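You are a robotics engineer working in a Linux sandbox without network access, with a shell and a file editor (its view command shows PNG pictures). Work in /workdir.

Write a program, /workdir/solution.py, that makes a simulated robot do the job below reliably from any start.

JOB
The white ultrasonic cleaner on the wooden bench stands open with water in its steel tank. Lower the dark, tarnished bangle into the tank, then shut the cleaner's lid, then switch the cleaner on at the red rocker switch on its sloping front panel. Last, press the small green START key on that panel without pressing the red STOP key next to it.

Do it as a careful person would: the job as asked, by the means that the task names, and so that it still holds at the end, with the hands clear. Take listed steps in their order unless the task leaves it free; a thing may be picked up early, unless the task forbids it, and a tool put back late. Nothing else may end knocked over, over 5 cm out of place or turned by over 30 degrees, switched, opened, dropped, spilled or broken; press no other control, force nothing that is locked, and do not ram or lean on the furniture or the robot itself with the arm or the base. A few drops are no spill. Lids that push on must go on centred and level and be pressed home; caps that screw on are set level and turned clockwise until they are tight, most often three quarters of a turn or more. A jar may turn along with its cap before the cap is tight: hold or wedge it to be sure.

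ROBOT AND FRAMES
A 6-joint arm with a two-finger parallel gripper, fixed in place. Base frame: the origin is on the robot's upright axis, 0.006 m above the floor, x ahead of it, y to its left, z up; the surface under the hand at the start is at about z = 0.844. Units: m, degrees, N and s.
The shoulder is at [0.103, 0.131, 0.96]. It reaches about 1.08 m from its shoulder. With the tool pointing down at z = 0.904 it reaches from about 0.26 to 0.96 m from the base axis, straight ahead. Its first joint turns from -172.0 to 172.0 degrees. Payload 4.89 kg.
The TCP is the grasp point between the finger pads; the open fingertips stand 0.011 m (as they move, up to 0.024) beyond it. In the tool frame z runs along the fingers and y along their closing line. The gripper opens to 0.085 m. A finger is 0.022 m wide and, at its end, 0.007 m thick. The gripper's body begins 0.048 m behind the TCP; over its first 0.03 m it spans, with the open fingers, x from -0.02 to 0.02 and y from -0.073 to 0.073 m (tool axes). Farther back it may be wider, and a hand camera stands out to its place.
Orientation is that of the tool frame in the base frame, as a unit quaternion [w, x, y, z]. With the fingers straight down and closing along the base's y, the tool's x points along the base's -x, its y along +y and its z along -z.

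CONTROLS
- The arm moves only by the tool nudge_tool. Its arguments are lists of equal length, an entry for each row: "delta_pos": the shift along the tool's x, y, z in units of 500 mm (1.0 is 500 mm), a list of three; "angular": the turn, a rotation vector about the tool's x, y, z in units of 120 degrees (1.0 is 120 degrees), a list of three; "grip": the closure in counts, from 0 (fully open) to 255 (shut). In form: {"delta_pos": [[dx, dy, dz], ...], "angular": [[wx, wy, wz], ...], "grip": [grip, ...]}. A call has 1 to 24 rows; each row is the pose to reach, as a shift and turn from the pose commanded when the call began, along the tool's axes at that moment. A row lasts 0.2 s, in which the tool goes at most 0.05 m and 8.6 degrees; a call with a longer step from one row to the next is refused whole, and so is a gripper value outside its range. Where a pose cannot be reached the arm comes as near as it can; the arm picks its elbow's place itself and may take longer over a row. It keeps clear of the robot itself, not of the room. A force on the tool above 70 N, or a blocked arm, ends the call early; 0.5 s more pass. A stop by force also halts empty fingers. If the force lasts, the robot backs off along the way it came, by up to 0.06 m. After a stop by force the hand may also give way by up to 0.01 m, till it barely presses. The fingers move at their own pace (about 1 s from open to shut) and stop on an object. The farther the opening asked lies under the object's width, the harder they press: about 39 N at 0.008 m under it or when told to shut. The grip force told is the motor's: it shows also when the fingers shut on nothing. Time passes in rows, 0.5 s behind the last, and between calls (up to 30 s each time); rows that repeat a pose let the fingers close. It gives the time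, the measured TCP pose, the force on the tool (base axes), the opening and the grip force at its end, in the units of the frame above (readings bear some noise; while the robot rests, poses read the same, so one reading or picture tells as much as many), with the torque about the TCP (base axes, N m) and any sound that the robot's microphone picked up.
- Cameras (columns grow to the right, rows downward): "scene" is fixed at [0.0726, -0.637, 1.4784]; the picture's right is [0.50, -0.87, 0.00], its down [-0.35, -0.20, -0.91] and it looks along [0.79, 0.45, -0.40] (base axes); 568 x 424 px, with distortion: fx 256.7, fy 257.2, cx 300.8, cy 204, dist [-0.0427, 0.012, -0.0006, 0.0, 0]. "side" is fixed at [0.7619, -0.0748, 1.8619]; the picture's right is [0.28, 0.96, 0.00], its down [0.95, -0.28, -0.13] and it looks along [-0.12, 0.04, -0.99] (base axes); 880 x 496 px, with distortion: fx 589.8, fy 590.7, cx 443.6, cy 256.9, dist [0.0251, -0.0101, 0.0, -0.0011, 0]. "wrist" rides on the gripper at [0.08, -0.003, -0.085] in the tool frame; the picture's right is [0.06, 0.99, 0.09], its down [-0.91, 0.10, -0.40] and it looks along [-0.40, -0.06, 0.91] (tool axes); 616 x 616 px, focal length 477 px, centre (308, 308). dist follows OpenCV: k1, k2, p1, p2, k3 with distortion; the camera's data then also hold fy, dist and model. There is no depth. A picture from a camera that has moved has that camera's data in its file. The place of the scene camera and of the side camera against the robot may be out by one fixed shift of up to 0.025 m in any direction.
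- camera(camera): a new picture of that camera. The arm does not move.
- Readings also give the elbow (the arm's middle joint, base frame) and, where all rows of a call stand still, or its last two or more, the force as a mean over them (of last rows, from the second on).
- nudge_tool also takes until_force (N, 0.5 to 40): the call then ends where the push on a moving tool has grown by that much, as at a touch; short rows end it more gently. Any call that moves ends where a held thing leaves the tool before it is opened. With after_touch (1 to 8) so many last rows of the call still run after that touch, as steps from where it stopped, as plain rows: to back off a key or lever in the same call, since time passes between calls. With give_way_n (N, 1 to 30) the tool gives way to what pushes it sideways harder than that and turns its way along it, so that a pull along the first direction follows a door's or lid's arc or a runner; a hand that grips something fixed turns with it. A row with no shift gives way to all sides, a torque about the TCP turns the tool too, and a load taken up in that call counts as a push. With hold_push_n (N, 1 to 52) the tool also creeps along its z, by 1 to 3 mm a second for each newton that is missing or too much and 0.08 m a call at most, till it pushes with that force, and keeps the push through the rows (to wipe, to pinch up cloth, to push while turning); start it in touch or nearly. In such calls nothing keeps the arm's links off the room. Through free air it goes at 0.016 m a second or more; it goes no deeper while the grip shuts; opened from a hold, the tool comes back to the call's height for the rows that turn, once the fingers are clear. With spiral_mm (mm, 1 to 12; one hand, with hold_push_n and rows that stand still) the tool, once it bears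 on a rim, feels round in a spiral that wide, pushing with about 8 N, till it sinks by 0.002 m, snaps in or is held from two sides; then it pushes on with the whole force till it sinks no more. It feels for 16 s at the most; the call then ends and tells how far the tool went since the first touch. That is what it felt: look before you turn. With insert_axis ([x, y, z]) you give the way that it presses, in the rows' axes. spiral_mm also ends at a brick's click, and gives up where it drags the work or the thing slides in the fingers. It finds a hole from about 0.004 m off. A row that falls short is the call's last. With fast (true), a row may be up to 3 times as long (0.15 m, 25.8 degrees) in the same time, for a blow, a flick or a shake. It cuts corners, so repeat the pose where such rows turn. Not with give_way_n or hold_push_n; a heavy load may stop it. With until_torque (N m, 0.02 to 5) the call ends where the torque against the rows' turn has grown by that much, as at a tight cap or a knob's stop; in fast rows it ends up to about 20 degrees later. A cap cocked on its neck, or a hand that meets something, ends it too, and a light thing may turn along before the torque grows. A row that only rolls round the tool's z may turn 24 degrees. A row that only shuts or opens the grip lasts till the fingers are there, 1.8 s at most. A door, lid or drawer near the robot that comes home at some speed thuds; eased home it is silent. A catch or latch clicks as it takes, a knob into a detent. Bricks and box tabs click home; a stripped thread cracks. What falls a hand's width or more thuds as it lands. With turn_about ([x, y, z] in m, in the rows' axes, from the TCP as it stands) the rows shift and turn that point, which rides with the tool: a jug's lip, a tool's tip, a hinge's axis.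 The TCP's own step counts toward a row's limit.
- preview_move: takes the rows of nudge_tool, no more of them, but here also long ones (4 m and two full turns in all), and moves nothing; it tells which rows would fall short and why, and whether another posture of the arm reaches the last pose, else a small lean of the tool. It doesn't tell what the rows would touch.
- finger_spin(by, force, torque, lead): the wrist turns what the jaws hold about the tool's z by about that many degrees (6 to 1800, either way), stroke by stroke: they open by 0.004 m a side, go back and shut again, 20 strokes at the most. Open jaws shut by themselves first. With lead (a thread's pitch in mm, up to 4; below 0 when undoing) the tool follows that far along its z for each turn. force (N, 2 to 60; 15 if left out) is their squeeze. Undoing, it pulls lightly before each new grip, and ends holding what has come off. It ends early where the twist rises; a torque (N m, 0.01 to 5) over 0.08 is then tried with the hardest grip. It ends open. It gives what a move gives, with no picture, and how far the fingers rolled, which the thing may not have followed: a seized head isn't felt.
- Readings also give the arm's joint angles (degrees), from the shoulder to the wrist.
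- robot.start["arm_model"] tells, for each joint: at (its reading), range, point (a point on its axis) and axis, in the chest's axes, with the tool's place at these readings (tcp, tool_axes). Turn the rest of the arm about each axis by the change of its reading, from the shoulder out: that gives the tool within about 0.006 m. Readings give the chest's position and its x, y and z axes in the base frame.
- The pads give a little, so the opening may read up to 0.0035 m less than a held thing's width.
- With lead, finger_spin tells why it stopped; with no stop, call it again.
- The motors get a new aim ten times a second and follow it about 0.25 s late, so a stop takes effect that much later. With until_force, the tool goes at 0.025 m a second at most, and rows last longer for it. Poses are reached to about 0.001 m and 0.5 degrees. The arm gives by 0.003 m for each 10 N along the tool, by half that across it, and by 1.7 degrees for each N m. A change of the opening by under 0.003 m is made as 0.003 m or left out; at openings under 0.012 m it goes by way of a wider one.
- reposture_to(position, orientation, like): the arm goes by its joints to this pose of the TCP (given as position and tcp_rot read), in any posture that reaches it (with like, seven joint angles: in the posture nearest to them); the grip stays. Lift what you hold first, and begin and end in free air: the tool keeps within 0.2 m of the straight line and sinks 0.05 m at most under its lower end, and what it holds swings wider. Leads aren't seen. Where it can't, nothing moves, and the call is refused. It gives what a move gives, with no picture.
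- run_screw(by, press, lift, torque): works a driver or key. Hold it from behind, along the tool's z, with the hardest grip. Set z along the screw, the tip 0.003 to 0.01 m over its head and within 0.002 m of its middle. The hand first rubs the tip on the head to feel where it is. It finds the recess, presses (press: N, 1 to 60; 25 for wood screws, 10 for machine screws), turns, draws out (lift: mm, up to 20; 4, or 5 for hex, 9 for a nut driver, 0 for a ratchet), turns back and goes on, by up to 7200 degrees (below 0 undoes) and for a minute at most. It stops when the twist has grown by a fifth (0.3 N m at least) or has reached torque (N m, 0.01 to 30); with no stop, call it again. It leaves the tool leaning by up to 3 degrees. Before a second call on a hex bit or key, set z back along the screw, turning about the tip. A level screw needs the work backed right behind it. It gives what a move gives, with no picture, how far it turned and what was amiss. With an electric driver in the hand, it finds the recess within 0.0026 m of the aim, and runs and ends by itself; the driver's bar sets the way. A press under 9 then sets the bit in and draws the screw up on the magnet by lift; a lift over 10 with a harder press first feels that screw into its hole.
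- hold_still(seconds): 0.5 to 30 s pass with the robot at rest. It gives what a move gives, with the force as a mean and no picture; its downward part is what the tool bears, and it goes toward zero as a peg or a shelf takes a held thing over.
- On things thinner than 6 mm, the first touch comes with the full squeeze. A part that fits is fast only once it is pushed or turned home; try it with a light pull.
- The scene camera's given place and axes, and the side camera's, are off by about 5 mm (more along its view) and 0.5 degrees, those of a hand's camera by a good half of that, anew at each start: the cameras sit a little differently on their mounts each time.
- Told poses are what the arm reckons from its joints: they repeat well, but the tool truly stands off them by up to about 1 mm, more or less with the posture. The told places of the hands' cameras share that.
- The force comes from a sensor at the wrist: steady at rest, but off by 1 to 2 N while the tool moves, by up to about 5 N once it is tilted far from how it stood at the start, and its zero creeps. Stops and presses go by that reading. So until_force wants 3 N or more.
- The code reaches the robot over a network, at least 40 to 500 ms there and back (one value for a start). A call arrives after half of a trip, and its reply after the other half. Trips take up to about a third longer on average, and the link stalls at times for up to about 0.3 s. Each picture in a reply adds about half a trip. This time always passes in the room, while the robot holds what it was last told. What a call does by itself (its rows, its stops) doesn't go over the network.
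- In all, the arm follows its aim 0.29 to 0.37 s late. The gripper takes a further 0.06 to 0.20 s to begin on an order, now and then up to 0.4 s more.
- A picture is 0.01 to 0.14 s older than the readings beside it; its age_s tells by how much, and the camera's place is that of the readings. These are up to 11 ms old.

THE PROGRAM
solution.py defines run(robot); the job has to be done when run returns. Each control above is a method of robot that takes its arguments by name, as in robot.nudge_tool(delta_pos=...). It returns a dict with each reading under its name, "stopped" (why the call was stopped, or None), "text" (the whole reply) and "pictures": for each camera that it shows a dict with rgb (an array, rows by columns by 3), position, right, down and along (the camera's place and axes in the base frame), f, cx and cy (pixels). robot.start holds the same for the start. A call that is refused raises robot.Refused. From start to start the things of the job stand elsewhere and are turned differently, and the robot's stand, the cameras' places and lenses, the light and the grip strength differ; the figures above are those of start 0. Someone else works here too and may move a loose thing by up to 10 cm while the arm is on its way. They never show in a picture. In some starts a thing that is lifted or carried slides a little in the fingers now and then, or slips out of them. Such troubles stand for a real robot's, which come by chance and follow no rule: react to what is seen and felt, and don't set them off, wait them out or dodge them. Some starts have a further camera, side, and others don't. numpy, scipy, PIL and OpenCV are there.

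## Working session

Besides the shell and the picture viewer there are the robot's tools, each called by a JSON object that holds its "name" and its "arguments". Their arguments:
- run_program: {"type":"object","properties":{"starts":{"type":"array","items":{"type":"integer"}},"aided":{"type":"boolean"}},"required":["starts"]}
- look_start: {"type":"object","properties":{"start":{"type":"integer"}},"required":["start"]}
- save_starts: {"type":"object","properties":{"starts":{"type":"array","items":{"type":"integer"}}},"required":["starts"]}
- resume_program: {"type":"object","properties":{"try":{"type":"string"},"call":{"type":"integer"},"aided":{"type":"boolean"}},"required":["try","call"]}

Start 0 reads:
clock: 0.0
position: [0.4743, 0.0069, 1.2614]
tcp_rot: [-0.001, -0.002, 1.0, -0.001]
wrist_force: [0.0, 0.0, 0.0]
torque: [0.0, 0.0, 0.0]
grip_width: 0.0851
grasp_force: 0.0
joint angles: [-17.9, -10.7, 0.0, 82.0, 71.2, 90.1, -18.0]
elbow: [-0.0129, 0.031, 1.3779]
chest position: [0.0, -0.0001, 0.9599]
chest axes: [[1.0, 0.0005, 0.0], [-0.0005, 1.0, 0.0], [0.0, 0.0, 1.0]]
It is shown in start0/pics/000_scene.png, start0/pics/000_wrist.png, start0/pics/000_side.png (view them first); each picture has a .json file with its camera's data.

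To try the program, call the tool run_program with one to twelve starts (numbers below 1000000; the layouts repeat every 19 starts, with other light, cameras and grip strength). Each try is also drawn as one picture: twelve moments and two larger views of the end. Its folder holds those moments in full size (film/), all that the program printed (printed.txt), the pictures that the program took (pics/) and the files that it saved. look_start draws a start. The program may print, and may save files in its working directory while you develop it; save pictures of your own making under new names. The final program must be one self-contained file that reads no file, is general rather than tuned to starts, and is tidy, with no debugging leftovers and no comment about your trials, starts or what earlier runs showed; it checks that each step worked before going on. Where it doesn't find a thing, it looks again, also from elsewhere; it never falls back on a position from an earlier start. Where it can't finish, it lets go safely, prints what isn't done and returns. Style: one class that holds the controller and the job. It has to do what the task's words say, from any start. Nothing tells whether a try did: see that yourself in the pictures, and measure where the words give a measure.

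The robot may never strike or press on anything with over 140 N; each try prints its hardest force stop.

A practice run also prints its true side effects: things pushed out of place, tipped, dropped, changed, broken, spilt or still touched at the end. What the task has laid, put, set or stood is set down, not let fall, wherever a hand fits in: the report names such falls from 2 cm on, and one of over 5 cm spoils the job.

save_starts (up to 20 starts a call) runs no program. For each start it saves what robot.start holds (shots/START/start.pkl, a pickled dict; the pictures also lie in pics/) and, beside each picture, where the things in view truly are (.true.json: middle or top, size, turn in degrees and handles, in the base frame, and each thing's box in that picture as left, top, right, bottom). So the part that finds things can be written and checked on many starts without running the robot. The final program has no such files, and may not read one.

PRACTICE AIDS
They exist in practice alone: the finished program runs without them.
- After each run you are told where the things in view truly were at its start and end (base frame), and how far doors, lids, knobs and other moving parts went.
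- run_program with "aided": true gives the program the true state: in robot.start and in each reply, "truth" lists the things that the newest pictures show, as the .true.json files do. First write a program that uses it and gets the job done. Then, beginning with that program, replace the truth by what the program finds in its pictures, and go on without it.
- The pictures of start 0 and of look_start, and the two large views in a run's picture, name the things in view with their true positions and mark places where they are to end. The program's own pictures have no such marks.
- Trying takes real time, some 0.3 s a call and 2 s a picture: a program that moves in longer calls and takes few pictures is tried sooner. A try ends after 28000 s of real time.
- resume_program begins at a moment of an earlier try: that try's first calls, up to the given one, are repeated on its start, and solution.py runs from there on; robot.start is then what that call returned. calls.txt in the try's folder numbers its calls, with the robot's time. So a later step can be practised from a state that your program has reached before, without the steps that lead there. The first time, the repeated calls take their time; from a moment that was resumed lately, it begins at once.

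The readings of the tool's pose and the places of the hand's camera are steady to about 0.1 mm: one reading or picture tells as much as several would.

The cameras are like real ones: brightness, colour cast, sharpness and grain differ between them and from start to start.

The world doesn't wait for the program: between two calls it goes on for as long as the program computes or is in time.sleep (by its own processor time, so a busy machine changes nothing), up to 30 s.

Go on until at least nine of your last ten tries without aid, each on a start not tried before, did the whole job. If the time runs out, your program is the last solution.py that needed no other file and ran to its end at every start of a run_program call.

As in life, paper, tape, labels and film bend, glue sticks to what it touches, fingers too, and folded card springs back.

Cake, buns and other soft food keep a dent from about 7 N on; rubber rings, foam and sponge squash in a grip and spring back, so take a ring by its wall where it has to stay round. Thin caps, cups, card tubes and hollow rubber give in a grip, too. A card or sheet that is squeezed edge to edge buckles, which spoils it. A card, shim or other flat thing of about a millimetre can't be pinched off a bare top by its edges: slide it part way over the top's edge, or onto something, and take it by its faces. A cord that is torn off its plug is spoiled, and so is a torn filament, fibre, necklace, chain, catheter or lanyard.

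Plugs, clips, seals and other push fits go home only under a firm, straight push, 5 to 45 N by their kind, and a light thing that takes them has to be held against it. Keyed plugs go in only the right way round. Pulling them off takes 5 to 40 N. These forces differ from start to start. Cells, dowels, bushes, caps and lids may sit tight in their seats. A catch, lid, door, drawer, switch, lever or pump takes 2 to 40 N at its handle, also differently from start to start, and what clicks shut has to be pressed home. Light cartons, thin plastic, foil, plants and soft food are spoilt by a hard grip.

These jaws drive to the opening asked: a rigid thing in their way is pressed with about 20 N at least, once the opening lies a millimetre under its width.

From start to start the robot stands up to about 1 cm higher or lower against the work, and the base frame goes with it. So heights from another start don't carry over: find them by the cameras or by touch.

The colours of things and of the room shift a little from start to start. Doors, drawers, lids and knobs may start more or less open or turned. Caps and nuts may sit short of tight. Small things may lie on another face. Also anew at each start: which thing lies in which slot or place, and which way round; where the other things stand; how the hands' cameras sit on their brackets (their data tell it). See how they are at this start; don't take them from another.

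```bash
cd /workdir; ls -laR . | head -50; cat start0/pics/*.json; nproc; python3 -V
```

```text
.:
total 16
drwxr-xr-x  4 agent agent 4096 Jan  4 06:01 .
drwxr-xr-x 22 root  root  4096 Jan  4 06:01 ..
drwxr-xr-x  2 agent agent 4096 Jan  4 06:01 pics
drwxr-xr-x  3 agent agent 4096 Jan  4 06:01 start0

./pics:
total 8
drwxr-xr-x 2 agent agent 4096 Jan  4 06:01 .
drwxr-xr-x 4 agent agent 4096 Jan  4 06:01 ..

./start0:
total 12
drwxr-xr-x 3 agent agent 4096 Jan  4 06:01 .
drwxr-xr-x 4 agent agent 4096 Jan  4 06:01 ..
drwxr-xr-x 2 agent agent 4096 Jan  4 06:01 pics

./start0/pics:
total 1368
drwxr-xr-x 2 agent agent   4096 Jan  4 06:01 .
drwxr-xr-x 3 agent agent   4096 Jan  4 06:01 ..
-rw-r--r-- 1 agent agent    269 Jan  1  1970 000_scene.json
-rw-r--r-- 1 agent agent 368585 Jan  1  1970 000_scene.png
-rw-r--r-- 1 agent agent    272 Jan  1  1970 000_side.json
-rw-r--r-- 1 agent agent 547648 Jan  1  1970 000_side.png
-rw-r--r-- 1 agent agent    195 Jan  1  1970 000_wrist.json
-rw-r--r-- 1 agent agent 459657 Jan  1  1970 000_wrist.png
{"position": [0.0726, -0.637, 1.4784], "right": [0.4965, -0.868, 0.0], "down": [-0.3514, -0.201, -0.9144], "along": [0.7937, 0.454, -0.4049], "f": 256.7, "cx": 300.8, "cy": 204.0, "fy": 257.2, "dist": [-0.0427, 0.012, -0.0006, 0.0, 0], "model": "radial", "age_s": 0.04}{"position": [0.7619, -0.0748, 1.8619], "right": [0.2775, 0.9607, 0.0], "down": [0.9529, -0.2753, -0.127], "along": [-0.122, 0.0352, -0.9919], "f": 589.8, "cx": 443.6, "cy": 256.9, "fy": 590.7, "dist": [0.0251, -0.0101, 0.0, -0.0011, 0], "model": "radial", "age_s": 0.027}{"position": [0.3942, 0.004, 1.3468], "right": [-0.068, 0.993, -0.097], "down": [0.9134, 0.101, 0.3943], "along": [0.4014, -0.0617, -0.9138], "f": 477.0, "cx": 308.0, "cy": 308.0, "age_s": 0.052}2
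Python 3.13.15
```

View /workdir/start0/pics/000_scene.png

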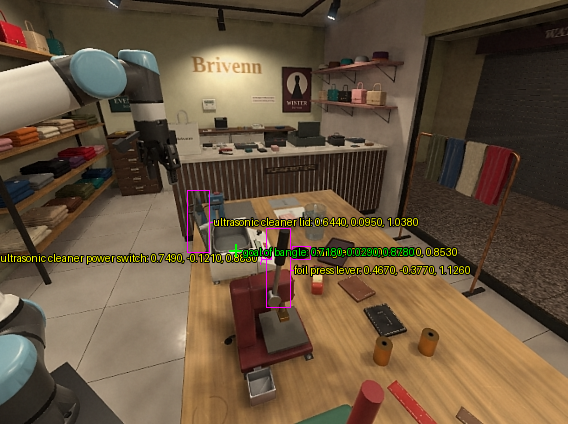

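View /workdir/start0/pics/000_wrist.png

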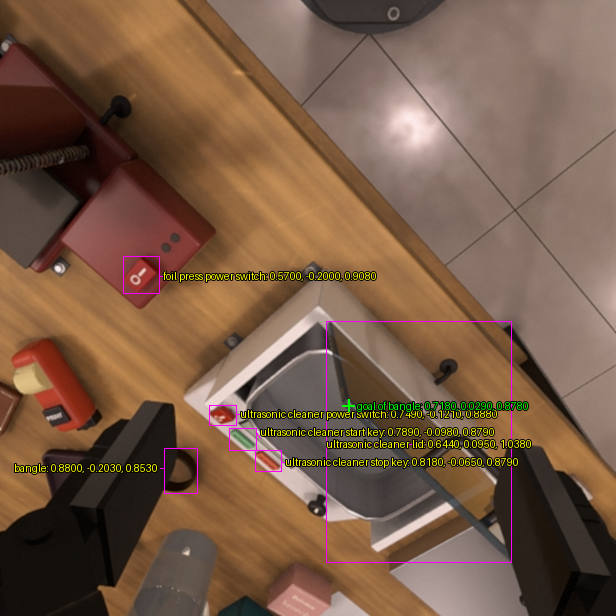

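View /workdir/start0/pics/000_side.png

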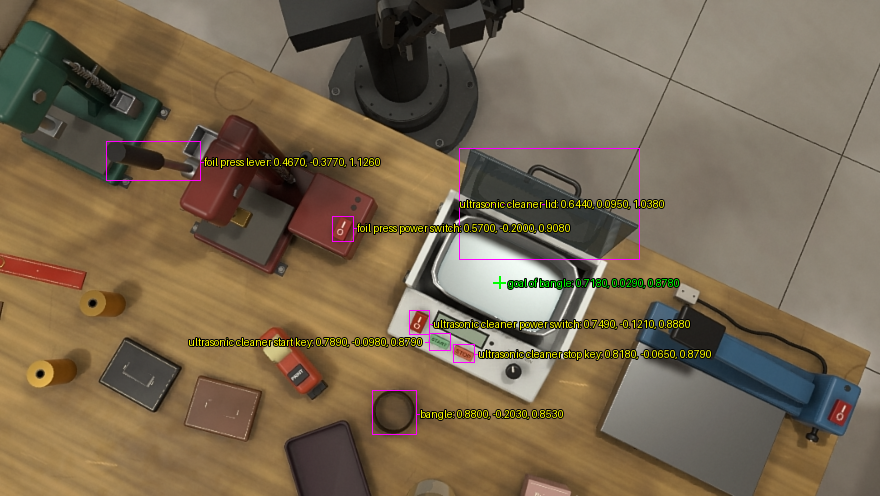

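{"name": "save_starts", "arguments": {"starts": [0,1,2,3,4,5,6,7,8,9,10,11,12,13,14,15,16,17,18]}}

```text
shots/0: start.pkl, pics/000_scene.true.json, pics/000_wrist.true.json, pics/000_side.true.json
shots/1: start.pkl, pics/000_scene.true.json, pics/000_wrist.true.json, pics/000_side.true.json
shots/2: start.pkl, pics/000_scene.true.json, pics/000_wrist.true.json, pics/000_side.true.json
shots/3: start.pkl, pics/000_scene.true.json, pics/000_wrist.true.json, pics/000_side.true.json
shots/4: start.pkl, pics/000_scene.true.json, pics/000_wrist.true.json, pics/000_side.true.json
shots/5: start.pkl, pics/000_scene.true.json, pics/000_wrist.true.json, pics/000_side.true.json
shots/6: start.pkl, pics/000_scene.true.json, pics/000_wrist.true.json, pics/000_side.true.json
shots/7: start.pkl, pics/000_scene.true.json, pics/000_wrist.true.json, pics/000_side.true.json
shots/8: start.pkl, pics/000_scene.true.json, pics/000_wrist.true.json, pics/000_side.true.json
shots/9: start.pkl, pics/000_scene.true.json, pics/000_wrist.true.json, pics/000_side.true.json
shots/10: start.pkl, pics/000_scene.true.json, pics/000_wrist.true.json, pics/000_side.true.json
shots/11: start.pkl, pics/000_scene.true.json, pics/000_wrist.true.json, pics/000_side.true.json
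shots/12: start.pkl, pics/000_scene.true.json, pics/000_wrist.true.json, pics/000_side.true.json
shots/13: start.pkl, pics/000_scene.true.json, pics/000_wrist.true.json, pics/000_side.true.json
shots/14: start.pkl, pics/000_scene.true.json, pics/000_wrist.true.json, pics/000_side.true.json
shots/15: start.pkl, pics/000_scene.true.json, pics/000_wrist.true.json, pics/000_side.true.json
shots/16: start.pkl, pics/000_scene.true.json, pics/000_wrist.true.json, pics/000_side.true.json
shots/17: start.pkl, pics/000_scene.true.json, pics/000_wrist.true.json, pics/000_side.true.json
shots/18: start.pkl, pics/000_scene.true.json, pics/000_wrist.true.json, pics/000_side.true.json
```

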